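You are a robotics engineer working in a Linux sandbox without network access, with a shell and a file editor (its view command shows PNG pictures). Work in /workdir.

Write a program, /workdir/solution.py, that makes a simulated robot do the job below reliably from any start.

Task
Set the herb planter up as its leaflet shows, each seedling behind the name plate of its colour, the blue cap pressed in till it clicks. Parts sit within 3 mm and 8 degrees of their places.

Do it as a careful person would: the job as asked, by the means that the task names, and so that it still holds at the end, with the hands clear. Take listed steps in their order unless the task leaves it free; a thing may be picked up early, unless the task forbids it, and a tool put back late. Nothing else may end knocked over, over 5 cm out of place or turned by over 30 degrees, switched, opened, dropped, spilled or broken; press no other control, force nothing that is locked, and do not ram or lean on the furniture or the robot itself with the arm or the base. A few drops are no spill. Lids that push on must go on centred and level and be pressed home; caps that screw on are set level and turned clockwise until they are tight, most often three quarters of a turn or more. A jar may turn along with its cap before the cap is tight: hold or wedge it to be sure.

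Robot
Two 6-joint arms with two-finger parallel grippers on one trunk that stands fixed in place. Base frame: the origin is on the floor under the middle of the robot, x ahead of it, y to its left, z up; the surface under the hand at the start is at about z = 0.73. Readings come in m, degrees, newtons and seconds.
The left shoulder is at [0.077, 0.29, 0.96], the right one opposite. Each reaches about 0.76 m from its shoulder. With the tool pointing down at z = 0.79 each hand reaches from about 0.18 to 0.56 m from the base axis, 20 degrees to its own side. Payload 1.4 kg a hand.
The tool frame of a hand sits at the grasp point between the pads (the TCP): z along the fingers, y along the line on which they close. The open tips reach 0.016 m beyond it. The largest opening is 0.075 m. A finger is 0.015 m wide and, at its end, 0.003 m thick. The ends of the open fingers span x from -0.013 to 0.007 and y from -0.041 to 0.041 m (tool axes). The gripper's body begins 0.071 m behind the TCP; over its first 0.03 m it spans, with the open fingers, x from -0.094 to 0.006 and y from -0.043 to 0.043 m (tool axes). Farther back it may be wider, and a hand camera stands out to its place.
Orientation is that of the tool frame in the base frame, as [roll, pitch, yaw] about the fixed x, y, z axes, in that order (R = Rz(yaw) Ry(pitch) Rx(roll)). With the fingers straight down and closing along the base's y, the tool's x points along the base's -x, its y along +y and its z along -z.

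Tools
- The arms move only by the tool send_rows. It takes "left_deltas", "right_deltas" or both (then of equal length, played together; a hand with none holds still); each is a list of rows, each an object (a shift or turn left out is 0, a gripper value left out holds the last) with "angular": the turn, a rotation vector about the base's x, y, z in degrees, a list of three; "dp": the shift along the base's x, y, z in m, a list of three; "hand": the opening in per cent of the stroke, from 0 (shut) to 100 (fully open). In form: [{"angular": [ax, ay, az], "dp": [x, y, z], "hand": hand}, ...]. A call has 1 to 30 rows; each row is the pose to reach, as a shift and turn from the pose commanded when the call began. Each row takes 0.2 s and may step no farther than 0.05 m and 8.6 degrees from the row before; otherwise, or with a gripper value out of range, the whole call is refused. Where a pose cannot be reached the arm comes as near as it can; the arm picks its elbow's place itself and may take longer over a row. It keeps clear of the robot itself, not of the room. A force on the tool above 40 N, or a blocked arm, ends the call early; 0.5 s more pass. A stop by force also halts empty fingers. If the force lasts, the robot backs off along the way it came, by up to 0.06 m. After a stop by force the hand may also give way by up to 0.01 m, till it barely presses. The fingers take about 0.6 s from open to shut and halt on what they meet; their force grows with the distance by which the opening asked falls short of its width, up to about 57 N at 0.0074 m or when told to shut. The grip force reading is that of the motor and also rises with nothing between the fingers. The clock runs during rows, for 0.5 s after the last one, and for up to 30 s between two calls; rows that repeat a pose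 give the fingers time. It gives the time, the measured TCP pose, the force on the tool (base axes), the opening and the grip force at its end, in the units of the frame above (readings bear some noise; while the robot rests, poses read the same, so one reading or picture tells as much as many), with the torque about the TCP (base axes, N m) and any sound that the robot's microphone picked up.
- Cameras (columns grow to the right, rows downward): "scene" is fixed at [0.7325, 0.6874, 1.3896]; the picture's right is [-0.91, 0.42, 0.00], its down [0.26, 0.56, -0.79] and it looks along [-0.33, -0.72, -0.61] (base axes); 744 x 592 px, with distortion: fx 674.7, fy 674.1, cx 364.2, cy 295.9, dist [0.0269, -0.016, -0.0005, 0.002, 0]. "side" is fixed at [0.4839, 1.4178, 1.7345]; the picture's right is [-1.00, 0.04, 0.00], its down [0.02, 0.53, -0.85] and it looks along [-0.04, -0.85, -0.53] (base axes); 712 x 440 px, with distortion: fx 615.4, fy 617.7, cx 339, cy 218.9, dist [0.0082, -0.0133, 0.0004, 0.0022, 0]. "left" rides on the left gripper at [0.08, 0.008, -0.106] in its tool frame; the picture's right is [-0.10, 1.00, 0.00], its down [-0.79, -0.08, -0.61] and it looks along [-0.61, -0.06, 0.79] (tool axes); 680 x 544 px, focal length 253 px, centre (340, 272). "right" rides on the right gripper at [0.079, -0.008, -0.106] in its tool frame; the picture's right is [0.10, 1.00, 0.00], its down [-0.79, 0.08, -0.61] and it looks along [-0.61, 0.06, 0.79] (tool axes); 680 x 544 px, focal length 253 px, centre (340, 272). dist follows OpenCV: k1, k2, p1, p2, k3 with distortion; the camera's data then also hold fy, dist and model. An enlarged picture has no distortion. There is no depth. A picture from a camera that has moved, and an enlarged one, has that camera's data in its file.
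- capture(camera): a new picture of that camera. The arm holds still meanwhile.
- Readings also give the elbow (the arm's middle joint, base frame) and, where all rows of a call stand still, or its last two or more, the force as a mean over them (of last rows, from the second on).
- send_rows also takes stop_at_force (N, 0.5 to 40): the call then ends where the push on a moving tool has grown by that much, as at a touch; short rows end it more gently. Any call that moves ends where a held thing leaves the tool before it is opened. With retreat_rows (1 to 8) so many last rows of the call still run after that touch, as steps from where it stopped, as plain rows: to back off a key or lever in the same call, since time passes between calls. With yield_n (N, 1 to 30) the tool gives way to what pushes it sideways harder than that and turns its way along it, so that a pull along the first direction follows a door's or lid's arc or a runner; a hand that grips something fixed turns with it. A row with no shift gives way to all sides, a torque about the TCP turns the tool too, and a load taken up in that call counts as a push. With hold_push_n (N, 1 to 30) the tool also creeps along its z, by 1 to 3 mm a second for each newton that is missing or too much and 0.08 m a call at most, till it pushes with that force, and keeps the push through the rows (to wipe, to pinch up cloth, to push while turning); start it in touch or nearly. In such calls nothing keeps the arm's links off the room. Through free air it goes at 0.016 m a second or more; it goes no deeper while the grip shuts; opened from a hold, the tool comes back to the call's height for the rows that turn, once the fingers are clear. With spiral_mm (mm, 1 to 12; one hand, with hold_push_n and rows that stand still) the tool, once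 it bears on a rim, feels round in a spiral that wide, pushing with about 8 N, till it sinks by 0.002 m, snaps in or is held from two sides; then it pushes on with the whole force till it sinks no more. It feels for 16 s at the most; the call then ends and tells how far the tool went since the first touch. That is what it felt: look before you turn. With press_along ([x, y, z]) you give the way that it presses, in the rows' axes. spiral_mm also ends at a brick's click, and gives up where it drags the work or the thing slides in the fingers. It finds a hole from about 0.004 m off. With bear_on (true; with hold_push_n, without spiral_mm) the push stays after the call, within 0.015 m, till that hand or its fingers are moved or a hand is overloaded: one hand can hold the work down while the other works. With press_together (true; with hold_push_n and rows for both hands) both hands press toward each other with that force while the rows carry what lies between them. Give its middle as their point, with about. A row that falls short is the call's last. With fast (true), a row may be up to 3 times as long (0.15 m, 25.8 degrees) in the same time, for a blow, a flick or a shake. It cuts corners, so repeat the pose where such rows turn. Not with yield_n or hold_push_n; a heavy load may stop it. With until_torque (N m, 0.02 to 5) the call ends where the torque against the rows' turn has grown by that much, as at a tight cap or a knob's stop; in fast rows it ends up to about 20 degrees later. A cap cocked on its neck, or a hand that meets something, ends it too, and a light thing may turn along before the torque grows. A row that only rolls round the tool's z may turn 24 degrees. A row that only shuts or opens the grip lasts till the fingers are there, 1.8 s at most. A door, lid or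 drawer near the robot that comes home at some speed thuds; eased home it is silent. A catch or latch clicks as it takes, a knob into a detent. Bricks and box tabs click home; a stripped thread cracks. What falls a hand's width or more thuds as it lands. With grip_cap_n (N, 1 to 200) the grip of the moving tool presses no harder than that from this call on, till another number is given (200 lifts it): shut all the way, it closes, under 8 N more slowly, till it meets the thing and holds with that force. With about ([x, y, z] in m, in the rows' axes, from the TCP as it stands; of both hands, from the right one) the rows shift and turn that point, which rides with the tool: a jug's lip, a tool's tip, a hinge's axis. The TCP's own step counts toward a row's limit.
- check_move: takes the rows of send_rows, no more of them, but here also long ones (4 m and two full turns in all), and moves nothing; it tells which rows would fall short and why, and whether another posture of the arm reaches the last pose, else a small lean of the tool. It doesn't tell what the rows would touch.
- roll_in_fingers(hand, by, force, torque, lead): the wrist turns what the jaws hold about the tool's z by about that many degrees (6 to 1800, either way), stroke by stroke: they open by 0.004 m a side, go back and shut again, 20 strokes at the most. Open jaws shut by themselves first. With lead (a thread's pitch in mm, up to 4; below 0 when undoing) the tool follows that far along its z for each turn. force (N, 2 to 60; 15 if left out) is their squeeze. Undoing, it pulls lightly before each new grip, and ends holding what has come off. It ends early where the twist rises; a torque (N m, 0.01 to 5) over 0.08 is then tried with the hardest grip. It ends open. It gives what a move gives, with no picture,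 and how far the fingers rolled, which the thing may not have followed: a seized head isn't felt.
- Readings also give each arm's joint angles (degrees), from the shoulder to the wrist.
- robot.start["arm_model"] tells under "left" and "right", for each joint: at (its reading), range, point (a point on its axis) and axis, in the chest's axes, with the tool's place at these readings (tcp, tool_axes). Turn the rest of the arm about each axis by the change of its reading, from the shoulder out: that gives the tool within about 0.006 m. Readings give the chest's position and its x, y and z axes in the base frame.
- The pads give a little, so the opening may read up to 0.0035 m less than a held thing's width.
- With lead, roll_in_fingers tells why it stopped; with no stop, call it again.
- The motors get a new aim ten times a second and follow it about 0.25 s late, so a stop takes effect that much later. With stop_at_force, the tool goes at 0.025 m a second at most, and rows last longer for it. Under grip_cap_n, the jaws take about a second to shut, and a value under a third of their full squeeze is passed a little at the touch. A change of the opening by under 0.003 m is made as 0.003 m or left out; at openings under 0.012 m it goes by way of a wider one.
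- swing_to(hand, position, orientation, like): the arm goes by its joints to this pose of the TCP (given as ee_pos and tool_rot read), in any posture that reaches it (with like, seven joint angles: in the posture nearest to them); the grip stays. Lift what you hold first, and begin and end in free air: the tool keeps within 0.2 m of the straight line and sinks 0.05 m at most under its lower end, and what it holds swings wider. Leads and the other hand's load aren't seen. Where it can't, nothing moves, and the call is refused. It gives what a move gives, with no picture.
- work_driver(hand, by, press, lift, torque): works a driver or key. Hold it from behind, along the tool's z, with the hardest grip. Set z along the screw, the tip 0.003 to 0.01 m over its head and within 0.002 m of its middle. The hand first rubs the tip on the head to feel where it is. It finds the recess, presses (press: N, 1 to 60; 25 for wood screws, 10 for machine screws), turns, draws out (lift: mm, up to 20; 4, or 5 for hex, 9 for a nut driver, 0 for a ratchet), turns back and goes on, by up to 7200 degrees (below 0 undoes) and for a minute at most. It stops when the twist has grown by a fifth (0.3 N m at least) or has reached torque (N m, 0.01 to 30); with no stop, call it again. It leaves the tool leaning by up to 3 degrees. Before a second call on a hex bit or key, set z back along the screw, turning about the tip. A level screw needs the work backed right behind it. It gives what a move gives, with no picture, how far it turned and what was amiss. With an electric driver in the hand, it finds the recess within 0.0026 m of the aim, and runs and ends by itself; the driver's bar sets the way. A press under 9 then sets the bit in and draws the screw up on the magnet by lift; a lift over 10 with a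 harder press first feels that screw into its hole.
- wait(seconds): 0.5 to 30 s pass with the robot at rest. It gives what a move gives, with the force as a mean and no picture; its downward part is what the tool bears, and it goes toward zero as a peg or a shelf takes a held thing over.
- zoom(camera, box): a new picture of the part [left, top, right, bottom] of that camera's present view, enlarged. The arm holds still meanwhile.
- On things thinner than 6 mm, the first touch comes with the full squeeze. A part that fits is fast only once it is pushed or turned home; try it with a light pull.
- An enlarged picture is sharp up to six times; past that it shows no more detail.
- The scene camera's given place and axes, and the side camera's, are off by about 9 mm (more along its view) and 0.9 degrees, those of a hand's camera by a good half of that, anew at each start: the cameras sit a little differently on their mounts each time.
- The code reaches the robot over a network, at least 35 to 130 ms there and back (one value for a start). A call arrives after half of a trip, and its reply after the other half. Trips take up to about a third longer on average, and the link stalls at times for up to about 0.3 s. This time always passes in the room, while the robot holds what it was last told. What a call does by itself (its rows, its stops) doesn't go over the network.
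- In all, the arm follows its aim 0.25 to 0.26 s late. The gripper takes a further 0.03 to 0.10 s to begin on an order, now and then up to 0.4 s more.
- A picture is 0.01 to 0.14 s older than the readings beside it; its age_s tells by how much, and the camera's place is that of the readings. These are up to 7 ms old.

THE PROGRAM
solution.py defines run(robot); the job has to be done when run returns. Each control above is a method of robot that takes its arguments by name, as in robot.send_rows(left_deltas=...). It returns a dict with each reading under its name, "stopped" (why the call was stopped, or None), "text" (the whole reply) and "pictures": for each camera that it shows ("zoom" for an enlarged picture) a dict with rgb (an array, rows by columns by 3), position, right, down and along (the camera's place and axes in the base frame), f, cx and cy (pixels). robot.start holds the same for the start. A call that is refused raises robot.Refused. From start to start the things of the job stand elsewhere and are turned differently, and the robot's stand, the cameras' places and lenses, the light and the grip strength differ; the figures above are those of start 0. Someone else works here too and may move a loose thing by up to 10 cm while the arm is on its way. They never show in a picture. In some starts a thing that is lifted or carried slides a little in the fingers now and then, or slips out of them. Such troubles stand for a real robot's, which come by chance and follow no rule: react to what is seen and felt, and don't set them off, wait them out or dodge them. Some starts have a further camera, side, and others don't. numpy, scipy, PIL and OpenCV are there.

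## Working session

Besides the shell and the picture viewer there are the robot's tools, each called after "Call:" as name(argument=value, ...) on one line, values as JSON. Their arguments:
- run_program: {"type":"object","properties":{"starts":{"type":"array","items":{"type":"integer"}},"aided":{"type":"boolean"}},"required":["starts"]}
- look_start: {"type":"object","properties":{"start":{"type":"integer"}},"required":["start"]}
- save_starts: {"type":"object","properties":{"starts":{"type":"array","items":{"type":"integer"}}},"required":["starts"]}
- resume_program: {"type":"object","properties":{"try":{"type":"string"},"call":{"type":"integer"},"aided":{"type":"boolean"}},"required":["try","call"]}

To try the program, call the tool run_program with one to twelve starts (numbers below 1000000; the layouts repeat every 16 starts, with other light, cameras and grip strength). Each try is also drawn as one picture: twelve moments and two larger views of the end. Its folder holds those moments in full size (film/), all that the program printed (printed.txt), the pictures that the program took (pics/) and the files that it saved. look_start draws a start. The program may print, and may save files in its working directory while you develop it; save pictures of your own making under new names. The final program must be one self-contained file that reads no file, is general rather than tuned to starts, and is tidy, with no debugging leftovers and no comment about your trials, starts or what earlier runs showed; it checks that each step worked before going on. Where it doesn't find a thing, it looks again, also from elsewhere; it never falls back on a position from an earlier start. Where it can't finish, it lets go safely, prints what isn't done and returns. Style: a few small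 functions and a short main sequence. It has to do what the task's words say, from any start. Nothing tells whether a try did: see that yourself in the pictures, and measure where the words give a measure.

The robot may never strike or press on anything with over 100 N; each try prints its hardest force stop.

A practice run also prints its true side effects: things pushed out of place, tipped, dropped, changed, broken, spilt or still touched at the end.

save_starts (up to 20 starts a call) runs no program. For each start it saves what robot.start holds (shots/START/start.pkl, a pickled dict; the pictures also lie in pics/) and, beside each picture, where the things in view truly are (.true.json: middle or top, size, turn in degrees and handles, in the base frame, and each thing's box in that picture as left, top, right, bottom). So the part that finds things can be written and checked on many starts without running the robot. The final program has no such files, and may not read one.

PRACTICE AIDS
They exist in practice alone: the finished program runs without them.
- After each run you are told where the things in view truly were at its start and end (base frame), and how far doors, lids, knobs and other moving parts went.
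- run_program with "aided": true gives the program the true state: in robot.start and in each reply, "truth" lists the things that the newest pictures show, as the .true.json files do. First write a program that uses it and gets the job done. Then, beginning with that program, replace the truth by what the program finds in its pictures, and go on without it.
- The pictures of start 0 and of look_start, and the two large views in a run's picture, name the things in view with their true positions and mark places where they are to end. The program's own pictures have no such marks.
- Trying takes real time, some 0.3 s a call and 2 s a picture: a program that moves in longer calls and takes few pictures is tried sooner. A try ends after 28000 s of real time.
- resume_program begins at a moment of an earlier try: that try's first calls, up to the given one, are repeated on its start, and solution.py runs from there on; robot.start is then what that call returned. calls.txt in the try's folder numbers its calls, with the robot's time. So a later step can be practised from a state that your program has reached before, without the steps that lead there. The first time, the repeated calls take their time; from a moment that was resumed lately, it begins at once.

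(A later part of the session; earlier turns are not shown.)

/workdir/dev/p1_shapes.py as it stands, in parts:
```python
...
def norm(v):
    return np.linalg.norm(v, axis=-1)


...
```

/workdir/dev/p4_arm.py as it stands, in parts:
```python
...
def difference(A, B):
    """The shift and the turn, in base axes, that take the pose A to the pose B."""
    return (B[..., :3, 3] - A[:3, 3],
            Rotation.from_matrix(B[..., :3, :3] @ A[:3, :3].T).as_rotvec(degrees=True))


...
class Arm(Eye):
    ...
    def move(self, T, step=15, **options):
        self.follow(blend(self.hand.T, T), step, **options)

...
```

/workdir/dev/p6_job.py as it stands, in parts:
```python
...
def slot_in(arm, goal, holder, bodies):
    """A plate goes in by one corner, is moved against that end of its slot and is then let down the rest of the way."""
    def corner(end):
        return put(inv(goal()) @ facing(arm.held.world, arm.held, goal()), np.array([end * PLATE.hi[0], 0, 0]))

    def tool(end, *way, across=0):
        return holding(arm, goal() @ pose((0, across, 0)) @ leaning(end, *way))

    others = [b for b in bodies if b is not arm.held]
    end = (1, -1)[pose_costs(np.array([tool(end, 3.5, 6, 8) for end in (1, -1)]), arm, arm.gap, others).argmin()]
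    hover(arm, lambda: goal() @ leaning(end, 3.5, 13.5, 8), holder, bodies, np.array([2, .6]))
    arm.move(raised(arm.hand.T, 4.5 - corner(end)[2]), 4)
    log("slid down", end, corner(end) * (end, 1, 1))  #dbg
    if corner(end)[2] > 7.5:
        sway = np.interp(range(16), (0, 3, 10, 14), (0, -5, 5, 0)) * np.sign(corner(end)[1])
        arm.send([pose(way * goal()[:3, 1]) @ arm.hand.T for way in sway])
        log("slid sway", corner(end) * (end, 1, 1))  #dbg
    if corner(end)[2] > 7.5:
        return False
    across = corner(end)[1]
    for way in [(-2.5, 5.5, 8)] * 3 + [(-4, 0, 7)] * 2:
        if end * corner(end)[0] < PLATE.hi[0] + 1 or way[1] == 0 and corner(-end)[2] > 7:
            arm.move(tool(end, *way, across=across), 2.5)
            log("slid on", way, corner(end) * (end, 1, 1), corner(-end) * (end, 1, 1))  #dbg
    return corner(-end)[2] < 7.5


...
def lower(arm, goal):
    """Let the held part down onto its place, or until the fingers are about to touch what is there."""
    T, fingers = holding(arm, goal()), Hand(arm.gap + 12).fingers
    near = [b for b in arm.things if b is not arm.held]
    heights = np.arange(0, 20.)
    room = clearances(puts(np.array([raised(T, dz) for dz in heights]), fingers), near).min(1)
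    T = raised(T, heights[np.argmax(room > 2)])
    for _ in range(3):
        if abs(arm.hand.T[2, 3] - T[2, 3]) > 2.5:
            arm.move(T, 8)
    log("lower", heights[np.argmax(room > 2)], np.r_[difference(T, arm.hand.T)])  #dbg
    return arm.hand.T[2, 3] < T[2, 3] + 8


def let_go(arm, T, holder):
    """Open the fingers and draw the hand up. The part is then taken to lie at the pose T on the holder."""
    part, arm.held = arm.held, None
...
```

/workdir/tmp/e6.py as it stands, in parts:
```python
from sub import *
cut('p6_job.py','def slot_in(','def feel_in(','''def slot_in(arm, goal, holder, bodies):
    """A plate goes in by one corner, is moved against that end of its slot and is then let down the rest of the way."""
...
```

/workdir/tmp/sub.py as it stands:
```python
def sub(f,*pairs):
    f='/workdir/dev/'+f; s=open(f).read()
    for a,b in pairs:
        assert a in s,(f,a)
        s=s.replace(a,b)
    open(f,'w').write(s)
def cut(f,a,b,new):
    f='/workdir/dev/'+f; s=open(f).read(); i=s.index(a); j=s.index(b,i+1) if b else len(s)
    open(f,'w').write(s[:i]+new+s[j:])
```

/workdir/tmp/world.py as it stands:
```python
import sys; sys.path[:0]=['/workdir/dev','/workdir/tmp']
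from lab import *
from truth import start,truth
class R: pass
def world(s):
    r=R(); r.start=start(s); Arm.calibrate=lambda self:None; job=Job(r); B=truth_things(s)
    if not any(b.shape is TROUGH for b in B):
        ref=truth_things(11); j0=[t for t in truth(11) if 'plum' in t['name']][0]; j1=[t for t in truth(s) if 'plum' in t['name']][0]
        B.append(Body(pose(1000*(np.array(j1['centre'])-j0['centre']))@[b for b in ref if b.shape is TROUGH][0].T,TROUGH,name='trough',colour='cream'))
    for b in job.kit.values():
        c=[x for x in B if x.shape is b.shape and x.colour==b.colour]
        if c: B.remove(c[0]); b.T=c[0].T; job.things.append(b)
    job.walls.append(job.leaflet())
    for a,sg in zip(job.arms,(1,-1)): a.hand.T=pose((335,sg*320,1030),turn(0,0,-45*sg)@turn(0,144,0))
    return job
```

```bash
cd /workdir; for f in runs/026_*; do echo == $f; grep "slid\|TROUBLE\|plate \(left\|right\)\|placed\|lower\| ! " $f/log.txt | cut -c1-150; done | head -230
```

```text
== runs/026_start113
[1 64s] basil plate left final width 4 [-47.9 509.7 -14.8 160.7   4.3   7.1] [-36.  403.6 -12.8 160.6   4.    6.2]
[6 115s] slid down -1 [19.  -0.   4.7]
[6 117s] slid on (-2.5, 5.5, 8) [21.8  0.1  4.3] [-21.7   0.1  10.7]
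[6 119s] slid on (-2.5, 5.5, 8) [22.2  0.   5.1] [-21.3   0.   11.7]
[6 120s] slid on (-2.5, 5.5, 8) [22.2  0.2  5.4] [-21.3   0.3  12.1]
[6 122s] slid on (-4, 0, 7) [21.6 -0.1  0.5] [-22.    0.    6.6]
[6 123s] slid on (-4, 0, 7) [21.8 -0.7  0.4] [-21.8  -0.5   6.4]
[6 125s] lower 0.00 [ 0.8  0.5 -0.6  0.2 -0.   0.6]
[7 132s] placed [102. 104.  97.  96.  96.] [-0.   0.2 -0.1  0.4 -0.5  0.5]
[7 133s] chives plate left final width 4 [-47.5 384.  -10.5 167.1   3.8   7.7] [-39.4 490.1  -8.5 166.9   3.    2.8]
[11 167s] slid down 1 [19.3 -0.   5.5]
[11 169s] slid on (-2.5, 5.5, 8) [19.6 -0.4  4.2] [-23.9  -0.7  10.8]
[11 171s] slid on (-2.5, 5.5, 8) [19.8  0.1  4.2] [-23.7  -0.1  11.2]
[11 172s] slid on (-2.5, 5.5, 8) [22.2  0.5  5.3] [-21.3   0.6  11.8]
[11 174s] slid on (-4, 0, 7) [23.  -1.3  3.4] [-20.6  -1.4   9.4]
[11 176s] slid on (-4, 0, 7) [22.9  0.3  0.3] [-20.7   0.5   5.8]
[11 176s] lower 0.00 [-4.1  3.4  2.5 -5.  -5.2 -0.2]
[12 184s] placed [ 97. 106. 101.  88.  87.] [-0.4  0.2 -0.2  0.5 -0.3  0.1]
[12 184s] thyme plate left final width 4 [-48.2 413.1 -11.2 152.3   6.2   6.1] [-39.6 508.3  -9.2 152.1   4.4   2.2]
[17 226s] slid down 1 [18.  -0.   4.9]
[17 228s] slid on (-2.5, 5.5, 8) [18.9  0.2  4.2] [-24.6   0.1  10.9]
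[17 230s] slid on (-2.5, 5.5, 8) [21.7 -0.5  5. ] [-21.8  -0.7  11.5]
[17 231s] slid on (-2.5, 5.5, 8) [21.8 -0.8  6. ] [-21.6  -1.   12.7]
[17 233s] slid on (-4, 0, 7) [23.   0.4  6. ] [-20.6   0.4  12.1]
[17 235s] slid on (-4, 0, 7) [23.  -0.4  1.9] [-20.6  -0.6   7.6]
[19 255s] slid down 1 [19.1  0.5  4.1]
[19 257s] slid on (-2.5, 5.5, 8) [19.2  0.5  4.1] [-24.3   0.4  10.8]
[19 258s] slid on (-2.5, 5.5, 8) [22.2  0.4  4.8] [-21.3   0.3  11.3]
[19 260s] slid on (-2.5, 5.5, 8) [22.6 -0.4  5.8] [-20.9  -0.6  12.5]
[19 262s] slid on (-4, 0, 7) [23.4  1.   5.8] [-20.2   0.9  11.5]
[19 264s] slid on (-4, 0, 7) [23.4  0.2  2.4] [-20.2   0.    8.3]
[22 293s] slid down 1 [18.4 -0.3  5. ]
[22 296s] slid on (-2.5, 5.5, 8) [20.4 -0.8  3.2] [-23.   -0.9  10. ]
[22 297s] slid on (-2.5, 5.5, 8) [22.3 -0.5  4.8] [-21.2  -0.5  11.2]
[22 299s] slid on (-2.5, 5.5, 8) [22.4 -0.2  6.1] [-21.1  -0.3  12.5]
[22 301s] slid on (-4, 0, 7) [23.4 -0.4  6.1] [-20.2  -0.4  12.1]
[22 302s] slid on (-4, 0, 7) [22.9 -0.7  1.4] [-20.7  -0.8   7. ]
[22 304s] lower 0.00 [-0.5  0.2 -0.3 -0.3  0.1 -0. ]
[23 312s] placed [ 99. 102. 106.  97. 102.] [-0.7 -0.1 -0.3  0.2 -0.2  0.1]
== runs/026_start115
[1 63s] basil plate left final width 4 [-46.9 523.6 -25.1 149.6  -2.9  -1.1] [-31.7 382.5 -23.1 150.5   4.5  11.3]
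[6 122s] slid down -1 [18.   0.   4.3]
[6 124s] slid on (-2.5, 5.5, 8) [22.4  0.2  4.2] [-21.1   0.4  10.6]
[6 126s] slid on (-2.5, 5.5, 8) [22.5  0.3  4.5] [-21.    0.5  10.9]
[6 127s] slid on (-2.5, 5.5, 8) [22.7  0.2  4.7] [-20.8   0.3  11.1]
[6 129s] slid on (-4, 0, 7) [21.7 -0.6  0.3] [-21.9  -0.4   6.5]
[6 130s] slid on (-4, 0, 7) [22.1 -0.1  0. ] [-21.5   0.1   6.1]
[6 132s] lower 0.00 [ 0.6 -1.1 -1.  -0.4  0.1  0.2]
[6 133s]   ! None left hand out of reach, approached as far as the arm can: row 1 (row 1: the arm can't take that pose from this posture; short by 0.0
[7 140s] placed [ 90.  94.  97. 100. 103.] [-1.   0.3 -0.2  0.4  0.9  0.5]
[7 140s] chives plate left final width 4 [-45.5 440.7 -17.3 171.1  -1.9  -0.2] [-34.3 510.  -15.3 171.3   0.   10.6]
[12 178s] slid down 1 [17.6  0.1  5.6]
[12 180s] slid on (-2.5, 5.5, 8) [19.1 -0.   3.9] [-24.4   0.1  10.5]
[12 182s] slid on (-2.5, 5.5, 8) [20.1 -0.2  4.1] [-23.4  -0.3  11. ]
[12 184s] slid on (-2.5, 5.5, 8) [22.2 -1.4  4.6] [-21.3  -1.6  11.2]
[12 185s] slid on (-4, 0, 7) [22.9 -0.6  4.6] [-20.7  -0.7  10.7]
[12 187s] slid on (-4, 0, 7) [23.4  0.4  0.5] [-20.3   0.4   6.2]
[12 188s] lower 0.00 [-0.6  0.7 -0.2 -0.1  0.6 -0.2]
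[13 197s] placed [ 99. 106.  95.  97.  92.] [-0.4  0.6 -0.3  0.4  0.1  0.2]
[13 197s] thyme plate left final width 4 [-45.5 468.3 -16.  156.1  -1.7   0.2] [-34.6 526.5 -14.  156.5   2.7   9.7]
[18 238s] slid down 1 [19.9  0.4  4.7]
[18 240s] slid on (-2.5, 5.5, 8) [19.5 -0.2  4.2] [-24.   -0.3  11. ]
[18 242s] slid on (-2.5, 5.5, 8) [22.2 -1.2  4.6] [-21.3  -1.3  11.2]
[18 243s] slid on (-2.5, 5.5, 8) [22.4 -0.6  6.3] [-21.1  -0.8  12.8]
[18 245s] slid on (-4, 0, 7) [23.2 -0.3  5.5] [-20.4  -0.4  11.4]
[18 247s] slid on (-4, 0, 7) [22.8 -0.   1.3] [-20.8  -0.2   7.1]
[18 248s] lower 0.00 [-1.  -0.3  0.3 -0.4  0.3 -0. ]
[19 257s] placed [104. 103. 101. 106. 104.] [-0.4  0.5 -0.2  0.5 -0.6  0.5]
== runs/026_start121
[1 59s] basil plate left final width 4 [-51.6 499.  -25.1 181.8   2.8   5.1] [-37.2 418.9 -23.1 181.8   2.8   6.7]
[6 121s] slid down 1 [17.7  0.7  4.8]
[6 122s] slid on (-2.5, 5.5, 8) [19.1 -0.1  3.8] [-24.3  -0.2  10.7]
[6 124s] slid on (-2.5, 5.5, 8) [22.5  0.5  4.1] [-21.    0.3  10.6]
[6 126s] slid on (-2.5, 5.5, 8) [23.2  0.6  5.2] [-20.3   0.6  11.5]
[6 128s] slid on (-4, 0, 7) [23.5 -1.3  1.4] [-20.1  -1.5   7.2]
[6 129s] slid on (-4, 0, 7) [23.8  0.8  0.2] [-19.9   0.8   5.8]
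[6 131s] lower 0.00 [-1.7  0.9  0.6 -0.1  0.4 -0.2]
[7 138s] placed [100. 104. 102. 104.  98.] [-0.3  0.2 -0.2 -0.4  1.   0.1]
[7 138s] chives plate left final width 4 [-48.1 348.1 -21.6 182.4   3.5   7.9] [-37.1 480.9 -19.6 182.4   3.5   6.9]
[12 181s] slid down 1 [18.1 -0.5  5.7]
[12 183s] slid on (-2.5, 5.5, 8) [20.5 -1.1  3.5] [-23.   -1.3  10.2]
[12 185s] slid on (-2.5, 5.5, 8) [22.8 -1.2  4.2] [-20.7  -1.3  10.5]
[12 186s] slid on (-2.5, 5.5, 8) [23.3 -0.3  5.5] [-20.2  -0.4  11.7]
[12 188s] slid on (-4, 0, 7) [23.7 -0.7  3.4] [-20.   -0.7   9.3]
[12 189s] slid on (-4, 0, 7) [23.9 -0.9 -0.3] [-19.7  -1.    5.6]
[12 189s] lower 0.00 [-3.9  5.2  2.3 -5.4 -5.4  0. ]
[13 197s] placed [100. 105.  99.  95.  93.] [-0.4  0.6 -0.3  0.6 -0.7  0.1]
[13 197s] thyme plate left final width 4 [-48.9 391.5 -15.8 171.8   4.7   6.8] [-37.5 513.1 -13.8 171.8   4.6   6.1]
[18 238s] slid down 1 [17.4 -0.2  5.6]
[18 241s] slid on (-2.5, 5.5, 8) [18.7 -0.2  3.8] [-24.8  -0.2  10.9]
[18 242s] slid on (-2.5, 5.5, 8) [22.  -0.1  4. ] [-21.5  -0.2  10.6]
[18 244s] slid on (-2.5, 5.5, 8) [22.8 -1.2  6.6] [-20.7  -1.3  13. ]
[18 246s] slid on (-4, 0, 7) [23.  -0.6  3.3] [-20.6  -0.7   9.3]
[18 247s] slid on (-4, 0, 7) [23.1 -0.5 -0.2] [-20.6  -0.5   5.6]
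[18 247s] lower 0.00 [-3.7  4.3  2.4 -5.3 -5.4  0. ]
[19 255s] placed [104. 104.  98.  98. 102.] [-0.4  0.6 -0.3  0.9 -0.7  0.3]
== runs/026_start126
[1 53s] basil plate left final width 4 [-46.5 520.6 -16.8 162.   -3.2  -4.1] [-31.9 420.6 -14.8 162.4   2.5  13.5]
[6 107s] slid down -1 [17.3 -0.   6.6]
[6 109s] slid on (-2.5, 5.5, 8) [21.7 -0.   3.1] [-21.8   0.1   9.5]
[6 111s] slid on (-2.5, 5.5, 8) [21.6 -0.   3.7] [-21.9   0.1  10.4]
[6 112s] slid on (-2.5, 5.5, 8) [21.9  0.   4.2] [-21.5   0.2  10.9]
[6 114s] slid on (-4, 0, 7) [21.8 -0.1  0.7] [-21.8   0.2   6.6]
[6 115s] slid on (-4, 0, 7) [22.1  0.4  0.5] [-21.5   0.6   6.4]
[6 117s] lower 0.00 [ 0.3 -0.5 -0.4  0.4  0.2  0.3]
[7 124s] placed [ 95. 105. 101.  97.  96.] [-0.1 -0.1 -0.1 -0.1 -0.1  0.6]
[7 125s] chives plate left final width 4 [-48.  393.1 -13.6 169.3  -1.9  -6.7] [-34.1 505.1 -11.6 169.4   1.3  11.5]
[12 163s] slid down 1 [16.3  0.5  5.3]
[12 165s] slid on (-2.5, 5.5, 8) [16.8 -0.8  4.2] [-26.6  -1.   11.4]
[12 167s] slid on (-2.5, 5.5, 8) [20.1 -0.2  4.2] [-23.4  -0.4  11.1]
[12 168s] slid on (-2.5, 5.5, 8) [22.8  0.5  5.4] [-20.8   0.4  11.8]
[12 170s] slid on (-4, 0, 7) [23.1  0.7  2.5] [-20.5   0.7   8.2]
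[12 172s] slid on (-4, 0, 7) [24.  -0.3  0.2] [-19.6  -0.3   5.8]
[12 174s] lower 0.00 [-1.4  1.   0.1 -0.1  0.3 -0.3]
[13 183s] placed [100. 107.  99.  86.  97.] [ 0.2  0.5 -0.1  0.  -0.8  0.1]
[13 183s] thyme plate left final width 4 [-47.5 421.9 -13.9 154.4  -3.3  -5. ] [-34.5 522.5 -11.9 154.7   3.9  10.4]
[19 232s] slid down 1 [17.9 -0.3  4.3]
[19 234s] slid on (-2.5, 5.5, 8) [17.7 -0.9  4.2] [-25.7  -0.8  11.2]
[19 236s] slid on (-2.5, 5.5, 8) [22.9 -0.3  5.5] [-20.6  -0.4  12.4]
[19 237s] slid on (-2.5, 5.5, 8) [23.5 -0.8  9.1] [-20.   -0.9  15.3]
[19 239s] slid on (-4, 0, 7) [23.2 -0.9  1.7] [-20.4  -1.    7.5]
[19 241s] slid on (-4, 0, 7) [22.8 -0.5  0.2] [-20.8  -0.5   6.2]
[19 243s] lower 0.00 [-1.   0.2 -0.3  0.   0.1 -0. ]
[20 251s] placed [106. 104. 104.  94. 106.] [-0.4  0.4 -0.2  0.7 -0.6  0.5]
== runs/026_start129
[1 50s] basil plate left final width 4 [-48.3 510.7 -14.6 160.6   4.1   6.9] [-36.3 404.  -12.6 160.6   3.8   5.9]
[7 104s] slid down -1 [19.2  0.2  4.3]
[7 105s] slid on (-2.5, 5.5, 8) [22.1  0.4  4.2] [-21.4   0.3  10.6]
[7 107s] slid on (-2.5, 5.5, 8) [22.2 -0.1  5. ] [-21.3  -0.1  11.7]
[7 108s] slid on (-2.5, 5.5, 8) [22.3  0.5  3.7] [-21.2   0.6  10.2]
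[7 109s] slid on (-4, 0, 7) [22.   0.2  0.8] [-21.6   0.3   6.9]
[7 111s] slid on (-4, 0, 7) [22.2  0.   0.6] [-21.4   0.2   6.5]
[7 113s] lower 0.00 [ 1.   0.7  0.2  0.4 -0.1  0.7]
[8 121s] placed [107.  92.  97.  99. 100.] [-0.2  0.6 -0.2  0.9  0.1  0.5]
[8 121s] chives plate left final width 4 [-47.4 384.3 -10.3 167.2   3.8   7.6] [-39.2 490.3  -8.3 167.1   2.9   2.8]
[12 154s] slid down 1 [18.8  0.5  5.5]
[12 156s] slid on (-2.5, 5.5, 8) [19.6 -0.   3.8] [-23.9  -0.3  10.6]
[12 157s] slid on (-2.5, 5.5, 8) [21.   0.4  4.2] [-22.4   0.1  10.9]
[12 159s] slid on (-2.5, 5.5, 8) [22.2  0.2  4.9] [-21.4   0.1  11.5]
[12 160s] slid on (-4, 0, 7) [23.2  0.3  3.6] [-20.4   0.5   9.5]
[12 162s] slid on (-4, 0, 7) [23.1  0.8  0.5] [-20.5   1.    6.4]
[12 163s] lower 0.00 [-1.3  0.5 -0.4  0.   0.3 -0.2]
[13 171s] placed [107. 107. 104.  90.  94.] [-0.3  0.4 -0.3  0.9 -0.1  0.1]
[13 171s] thyme plate left final width 4 [-48.1 413.5 -10.7 152.5   6.2   6.5] [-39.6 508.4  -8.7 152.2   4.2   2.4]
[19 220s] slid down 1 [19.   0.6  5.6]
[19 223s] slid on (-2.5, 5.5, 8) [20.  -0.6  4.3] [-23.5  -0.7  11. ]
[19 225s] slid on (-2.5, 5.5, 8) [21.8 -0.2  4.2] [-21.7  -0.3  11. ]
[19 226s] slid on (-2.5, 5.5, 8) [22.1 -0.6  5.7] [-21.4  -0.7  12.3]
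[19 228s] slid on (-4, 0, 7) [22.9  0.6  6. ] [-20.7   0.7  11.7]
[19 230s] slid on (-4, 0, 7) [23.   1.2  2. ] [-20.6   1.2   7.9]
[21 251s] slid down 1 [19.4  0.1  6.1]
[21 253s] slid on (-2.5, 5.5, 8) [21.2 -0.2  1.6] [-22.3  -0.4   8.2]
[21 255s] slid on (-2.5, 5.5, 8) [21.6  0.6  5.4] [-21.9   0.5  12.1]
[21 256s] slid on (-2.5, 5.5, 8) [21.8  0.5  6.7] [-21.8   0.4  13.2]
[21 258s] slid on (-4, 0, 7) [22.9  0.3  5.9] [-20.7   0.1  12. ]
[21 260s] slid on (-4, 0, 7) [22.7 -0.6  1.7] [-20.9  -0.6   7.5]
[24 289s] slid down 1 [19.5  0.5  4.6]
[24 291s] slid on (-2.5, 5.5, 8) [19.3  0.3  4.4] [-24.2   0.3  11.2]
[24 293s] slid on (-2.5, 5.5, 8) [21.7  0.3  5.1] [-21.8   0.2  11.9]
[24 295s] slid on (-2.5, 5.5, 8) [22.   0.4  7.1] [-21.5   0.4  13.6]
[24 297s] slid on (-4, 0, 7) [22.8  0.4  5.3] [-20.8   0.4  11.1]
[24 298s] slid on (-4, 0, 7) [22.5 -0.3  1.7] [-21.1  -0.4   7.5]
[24 298s] TROUBLE the thyme plate does not go in
[28 344s] slid down 1 [18.   0.3  4.4]
[28 346s] slid on (-2.5, 5.5, 8) [18.   0.2  4.1] [-25.5   0.2  11.1]
[28 348s] slid on (-2.5, 5.5, 8) [21.5 -0.2  5.2] [-22.   -0.3  12. ]
[28 349s] slid on (-2.5, 5.5, 8) [22.3 -1.   6.8] [-21.2  -1.2  13.3]
[28 351s] slid on (-4, 0, 7) [22.8 -0.2  5.7] [-20.8  -0.3  11.6]
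[28 352s] slid on (-4, 0, 7) [22.8 -0.7  1.6] [-20.8  -0.8   7.8]
[30 372s] slid down 1 [18.8  0.7  8.3]
[30 375s] slid sway [15.5 -1.3  8.5]
[33 401s] slid down 1 [18.7 -0.2  5.2]
[33 403s] slid on (-2.5, 5.5, 8) [19.6  0.2  4.1] [-23.9  -0.1  10.7]
[33 404s] slid on (-2.5, 5.5, 8) [21.9 -1.5  4.5] [-21.6  -1.8  11.2]
[33 405s] slid on (-2.5, 5.5, 8) [22.3 -0.1  6.4] [-21.2  -0.3  13. ]
[33 407s] slid on (-4, 0, 7) [22.8  0.2  5.1] [-20.8   0.2  11. ]
[33 408s] slid on (-4, 0, 7) [22.8  0.   1.9] [-20.8   0.1   7.8]
[33 408s] TROUBLE the thyme plate does not go in
[37 450s] slid down 1 [19.1 -0.   8.6]
[37 453s] slid sway [18.  -0.7  3.9]
[37 454s] slid on (-2.5, 5.5, 8) [17.7 -0.3  4.5] [-25.7  -0.1  11.5]
[37 456s] slid on (-2.5, 5.5, 8) [22.2 -1.1  6. ] [-21.3  -1.2  12.6]
[37 457s] slid on (-2.5, 5.5, 8) [22.4 -0.3  6.8] [-21.1  -0.4  13.3]
[37 458s] slid on (-4, 0, 7) [23.  -0.1  5.2] [-20.6  -0.2  11.2]
[37 459s] slid on (-4, 0, 7) [22.9 -1.7  1.6] [-20.7  -1.9   7.3]
[37 460s] lower 0.00 [-0.3 -0.1 -0.7 -0.2  0.2 -0. ]
[38 467s] placed [107. 107. 104.  91. 104.] [-0.7  0.8 -0.3  1.5 -0.3  0.3]
== runs/026_start131
[1 58s] basil plate left final width 4 [-47.2 543.4 -20.8 155.8  -3.   -1.2] [-32.8 401.2 -18.8 156.5   2.8  11.4]
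[7 122s] slid down -1 [17.1 -0.   4.4]
[7 123s] slid on (-2.5, 5.5, 8) [22.  -0.1  2.9] [-21.5   0.1   9.2]
[7 125s] slid on (-2.5, 5.5, 8) [22.4  0.3  3.8] [-21.1   0.4  10.3]
[7 126s] slid on (-2.5, 5.5, 8) [22.5  0.2  5.5] [-20.9   0.3  12.2]
[7 128s] slid on (-4, 0, 7) [21.9  0.3  0.6] [-21.7   0.4   6.7]
[7 129s] slid on (-4, 0, 7) [22.2  0.4  0.3] [-21.4   0.5   6.3]
[7 130s] lower 0.00 [ 0.7 -0.3 -0.8 -0.6  0.4  0.5]
[7 132s]   ! None left hand out of reach, approached as far as the arm can: row 1 (row 1: the arm can't take that pose from this posture; short by 0.0
[8 140s] placed [88. 96. 97. 97. 78.] [-0.2  0.1 -0.   0.   0.9  0.6]
[8 140s] chives plate left final width 4 [-45.5 440.7 -16.6 171.1  -1.8  -0.4] [-34.1 509.7 -14.6 171.3   0.2  10.7]
[14 187s] slid down 1 [19.6 -0.3  5.7]
[14 189s] slid on (-2.5, 5.5, 8) [20.6 -1.1  4.3] [-22.9  -1.2  10.7]
[14 190s] slid on (-2.5, 5.5, 8) [21.8 -1.1  3.4] [-21.7  -1.2  10.2]
[14 192s] slid on (-2.5, 5.5, 8) [22.8 -1.   6.2] [-20.8  -1.1  12.6]
[14 194s] slid on (-4, 0, 7) [22.7 -0.9  3.6] [-20.9  -1.    9.7]
[14 196s] slid on (-4, 0, 7) [22.8 -0.5  0.8] [-20.9  -0.6   6.6]
[14 197s] lower 0.00 [-1.1  0.3  0.3  0.   0.4 -0.4]
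[15 205s] placed [ 93. 105.  88.  95.  80.] [ 0.1 -0.1  0.  -0.6 -0.7  0.2]
[15 205s] thyme plate left final width 4 [-45.6 468.4 -16.1 156.1  -1.8  -0.1] [-34.6 526.6 -14.1 156.5   2.7   9.7]
[21 253s] slid down 1 [19.   0.6  9.3]
[21 257s] slid sway [18.9 -1.7  4.8]
[21 259s] slid on (-2.5, 5.5, 8) [18.7 -2.4  4.1] [-24.7  -2.3  11. ]
[21 261s] slid on (-2.5, 5.5, 8) [22.2 -2.4  4.6] [-21.3  -2.4  11.2]
[21 262s] slid on (-2.5, 5.5, 8) [22.5 -1.8  5.9] [-21.   -1.8  12.3]
[21 264s] slid on (-4, 0, 7) [23.3 -1.7  4.8] [-20.3  -1.7  10.7]
[21 266s] slid on (-4, 0, 7) [22.8 -0.3  2.1] [-20.8  -0.2   7.9]
[23 286s] slid down 1 [19.6 -0.3  5.1]
[23 288s] slid on (-2.5, 5.5, 8) [19.3 -0.1  3.8] [-24.2  -0.1  10.6]
[23 289s] slid on (-2.5, 5.5, 8) [22.1 -1.2  4.9] [-21.3  -1.3  11.8]
[23 291s] slid on (-2.5, 5.5, 8) [22.7 -0.8  7.5] [-20.8  -0.8  14. ]
[23 293s] slid on (-4, 0, 7) [22.7  0.   4. ] [-20.9   0.    9.9]
[23 294s] slid on (-4, 0, 7) [23.  -1.1  2.1] [-20.6  -1.1   7.9]
[25 313s] slid down 1 [20.4  0.4  8.7]
[25 317s] slid sway [21.3 -2.   3.5]
[25 319s] slid on (-2.5, 5.5, 8) [21.9 -1.9  2.6] [-21.6  -2.2   8.9]
[25 320s] slid on (-2.5, 5.5, 8) [21.9 -2.   5.3] [-21.6  -2.2  11.8]
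[25 322s] slid on (-2.5, 5.5, 8) [22.5 -1.8  6.2] [-21.   -1.9  12.9]
[25 324s] slid on (-4, 0, 7) [22.9 -0.5  6.3] [-20.7  -0.4  12.1]
[25 326s] slid on (-4, 0, 7) [22.5 -1.7  1. ] [-21.1  -1.6   6.9]
[25 328s] lower 0.00 [-0.   0.4  0.1 -0.2  0.2 -0.3]
```

```bash
cd /workdir; cat > tmp/e7.py <<'EOF'
from sub import *
cut('p6_job.py','    for way in [(-2.5, 5.5, 8)] * 3','    return corner(-end)[2] < 7.5','''    for _ in range(3):
        if end * corner(end)[0] < PLATE.hi[0] + .5:
            arm.move(tool(end, -2.5, 5, 8, across=across), 2.5)
            log("slid on", corner(end) * (end, 1, 1), corner(-end) * (end, 1, 1))  #dbg
    for _ in range(4):
        if corner(-end)[2] > 7:
            arm.move(tool(end, -3, -1, 6.5, across=across), 2.5)
            log("slid in", corner(end) * (end, 1, 1), corner(-end) * (end, 1, 1))  #dbg
''')
sub('p6_job.py',('''    for _ in range(3):
        if abs(arm.hand.T[2, 3] - T[2, 3]) > 2.5:
            arm.move(T, 8)
''','''    for _ in range(3):
        shift, spin = difference(T, arm.hand.T)
        if abs(shift[2]) > 2.5 or norm(spin) > 4:
            arm.move(T, 8)
'''))
EOF
cd tmp; python3 e7.py; cat t_roll.py; cat topdown.py | head -40; cat ../dev/lab.py; cat truth.py; python3 - <<'EOF'
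import sys; sys.path[:0]=['/workdir/tmp']
from world import *
for s in range(16):
    job=world(s); tr=job.kit['trough'].world
    print(s,'trough',tr[:2,3].round(),np.degrees(np.arctan2(tr[1,0],tr[0,0])).round(), ' '.join(f"{b.name[:3]}{b.name[-2:]}:{min(norm(b.world[:2,3]-a.shoulder[:2]) for a in job.arms):.0f}" for b in job.things if min(norm(b.world[:2,3]-a.shoulder[:2]) for a in job.arms)>660),' | near:',' '.join(f"{b.name}:{b.world[:2,3].round()}" for b in job.things if b.world[0,3]<250))
EOF
```

```text
from world import *
import os; os.chdir('/workdir/tmp/a')
def best(job,part,skip=()):
    arm=min(job.arms,key=lambda a:norm(part.world[:2,3]-a.shoulder[:2])); out=part.world[:2,3]-arm.shoulder[:2]
    T=pose(part.world[:3,3],turn(0,0,np.degrees(np.arctan2(out[1],out[0]))))
    bodies=[b for b in job.bodies() if b is not part and b.name not in skip]+[Body(T,part.shape)]
    w=32 if part.shape is POT else 51.4; h=Hand(min(75,w+24)); res={}
    for roll in (0,-12,12,-24,24,-36,36):
        P=[];K=[]
        for low in ((39,45) if part.shape is POT else (32,37)):
          for depth in (7,2,-3):
            for lean in range(52,81,4):
                G=Grip(0,low,[0],lean,depth,w).poses[0]@pose(R=turn(0,0,roll))
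                for spin in range(-30,31,6): P.append(T@pose(R=turn(0,0,spin))@G); K.append((low,depth,lean,spin))
        P=np.array(P); st=stance_of(P,arm.shoulder); s,j=leeway(st); ok=np.flatnonzero((s>0)&(j>4))
        if not len(ok): continue
        cb=clearances(puts(P[ok],h.bulk),bodies).min(1); cf=clearances(puts(P[ok],h.fingers),bodies).min(1)
        m=np.minimum(np.minimum(s[ok],cb),cf*2); k=m.argmax()
        if m[k]>res.get(abs(roll),(-99,))[0]: res[abs(roll)]=(m[k],roll,K[ok[k]])
    return ' | '.join(f'{v[0]:.0f} r{v[1]} {v[2]}' for v in res.values())
for s in map(int,sys.argv[1:]):
    job=world(s)
    far=[p for p,_,_ in job.steps() if p in job.things and p.shape in (POT,CUP) and min(norm(p.world[:2,3]-a.shoulder[:2]) for a in job.arms)>700]
    for p in far: print(s,p.name,round(min(norm(p.world[:2,3]-a.shoulder[:2]) for a in job.arms)),'start',best(job,p),flush=True)
    for part,holder,seat in job.steps():
        if part in far: print(s,part.name,'    turn',best(job,part),flush=True)
        if part in job.things: part.T=holder.world@seat
import sys; sys.path.insert(0,'tmp'); sys.path.insert(0,'dev')
from truth import *
from dbg import *
ims=[]
for i in range(16):
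    im=np.full((380,480,3),255,np.uint8)
    def px(P): return np.int32(np.c_[240-P[:,1]*.42,370-P[:,0]*.42])
    for s in (1,-1):
        c=px(np.array([[60,300*s]]))[0]
        for r in (489,675): cv2.circle(im,tuple(c),int(r*.42),(220,220,220),1)
        cv2.circle(im,tuple(c),4,(0,0,0),-1)
    for t in truth(i):
        n=t['name']; a,b=np.array(t['size'][:2])*500
        W=pose(np.array(t['centre'])*1000,turn(0,0,t['yaw']))
        col={'bas':(200,0,150),'chi':(0,160,0),'thy':(0,200,220),'fil':(255,0,0),'dip':(0,0,255),'gro':(0,0,0)}.get(n[:3],(0,120,200) if 'lid' in n else (140,140,140))
        if any(k in n for k in('cup','seedl','cap','jar')) or n=='dipstick': cv2.circle(im,tuple(px(W[None,:3,3])[0]),int(a*.42),col,2)
        else:
            cv2.polylines(im,[px(put(W,np.array([[-a,-b,0],[a,-b,0],[a,b,0],[-a,b,0]])))],True,col,1)
            if 'lid' in n or 'trough' in n: cv2.circle(im,tuple(px(put(W,np.array([[-92,0,0]])))[0]),7,col,1)
    cv2.putText(im,str(i),(5,20),0,.7,(0,0,0),2)
    ims.append(im)
cv2.imwrite('tmp/a.png',np.vstack([np.hstack(ims[k:k+4]) for k in range(0,16,4)]))
import sys,os,pickle,time
sys.path.insert(0,'/workdir/tmp')
from p6_job import *
import dbg
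def truth_things(start=None):
    from truth import truth
    if start is None: start=int(os.getcwd().split('start')[-1].split('_')[0])
    B=dbg.true_bodies(truth(start%16))
    for b in list(B):
        if b.shape is STICK: B.append(Body(raised(b.T,-6),STAND,name='stand',colour='wood'))
    for b in B: b.slack=table_slack(b.shape)
    return B
def shot(robot,cam,point,span,tag):
    p=robot.capture(camera=cam)['pictures'][cam]; z=robot.zoom(camera=cam,box=box_round(View(p),np.array(point,float),span))['pictures']['zoom']
    cv2.imwrite(f'{tag}_{cam}.png',(255*(z['rgb'][:,:,::-1]/255.)**.65).astype(np.uint8)); return z
import json,glob,pickle,numpy as np
def truth(i):
    th={}
    for f in glob.glob(f'/workdir/shots/{i}/pics/*.true.json'):
        for t in json.load(open(f))['things']:
            th[(t['name'],tuple(t['centre']))]=t
    return [th[k] for k in sorted(th)]
def start(i): return pickle.load(open(f'/workdir/shots/{i}/start.pkl','rb'))
0 trough [474. -36.] -135.0 cup 3:708  | near: cap:[ 217. -115.]
1 trough [495.  14.] -45.0 lidid:677 ching:695  | near: cup 1:[226.  96.]
2 trough [474. -36.] -135.0 cup 2:682 cup 3:714  | near: cap:[224. -44.]
3 trough [530.  50.] -45.0 cup 3:699 basng:678 ching:731  | near: 
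4 trough [530. -22.] -45.0 ching:679  | near: cup 1:[242.  70.]
5 trough [566. -57.] -45.0 ching:753  | near: 
6 trough [474. -36.] -135.0 cup 3:730  | near: cap:[200. -69.]
7 trough [460.  10.] -90.0   | near: 
8 trough [460. -90.] -90.0   | near: 
9 trough [460.  50.] -45.0   | near: cup 1:[194. 147.]
10 trough [530.  50.] -45.0 basng:666 ching:712  | near: 
11 trough [495.  85.] -45.0 ching:709  | near: cup 1:[206. 146.] cup 2:[238. 258.]
12 trough [460.  50.] -45.0   | near: cup 1:[199. 132.] chives plate:[246.  48.]
13 trough [474. -36.] -135.0 cup 2:663 cup 3:742  | near: cap:[ 246. -138.]
14 trough [530.  49.] -45.0 ching:717  | near: 
15 trough [474. -36.] -135.0 cup 3:746  | near: cap:[ 225. -115.]
```

```bash
cd /workdir; python3 tmp/topdown.py && echo ok
```

```text
ok
```

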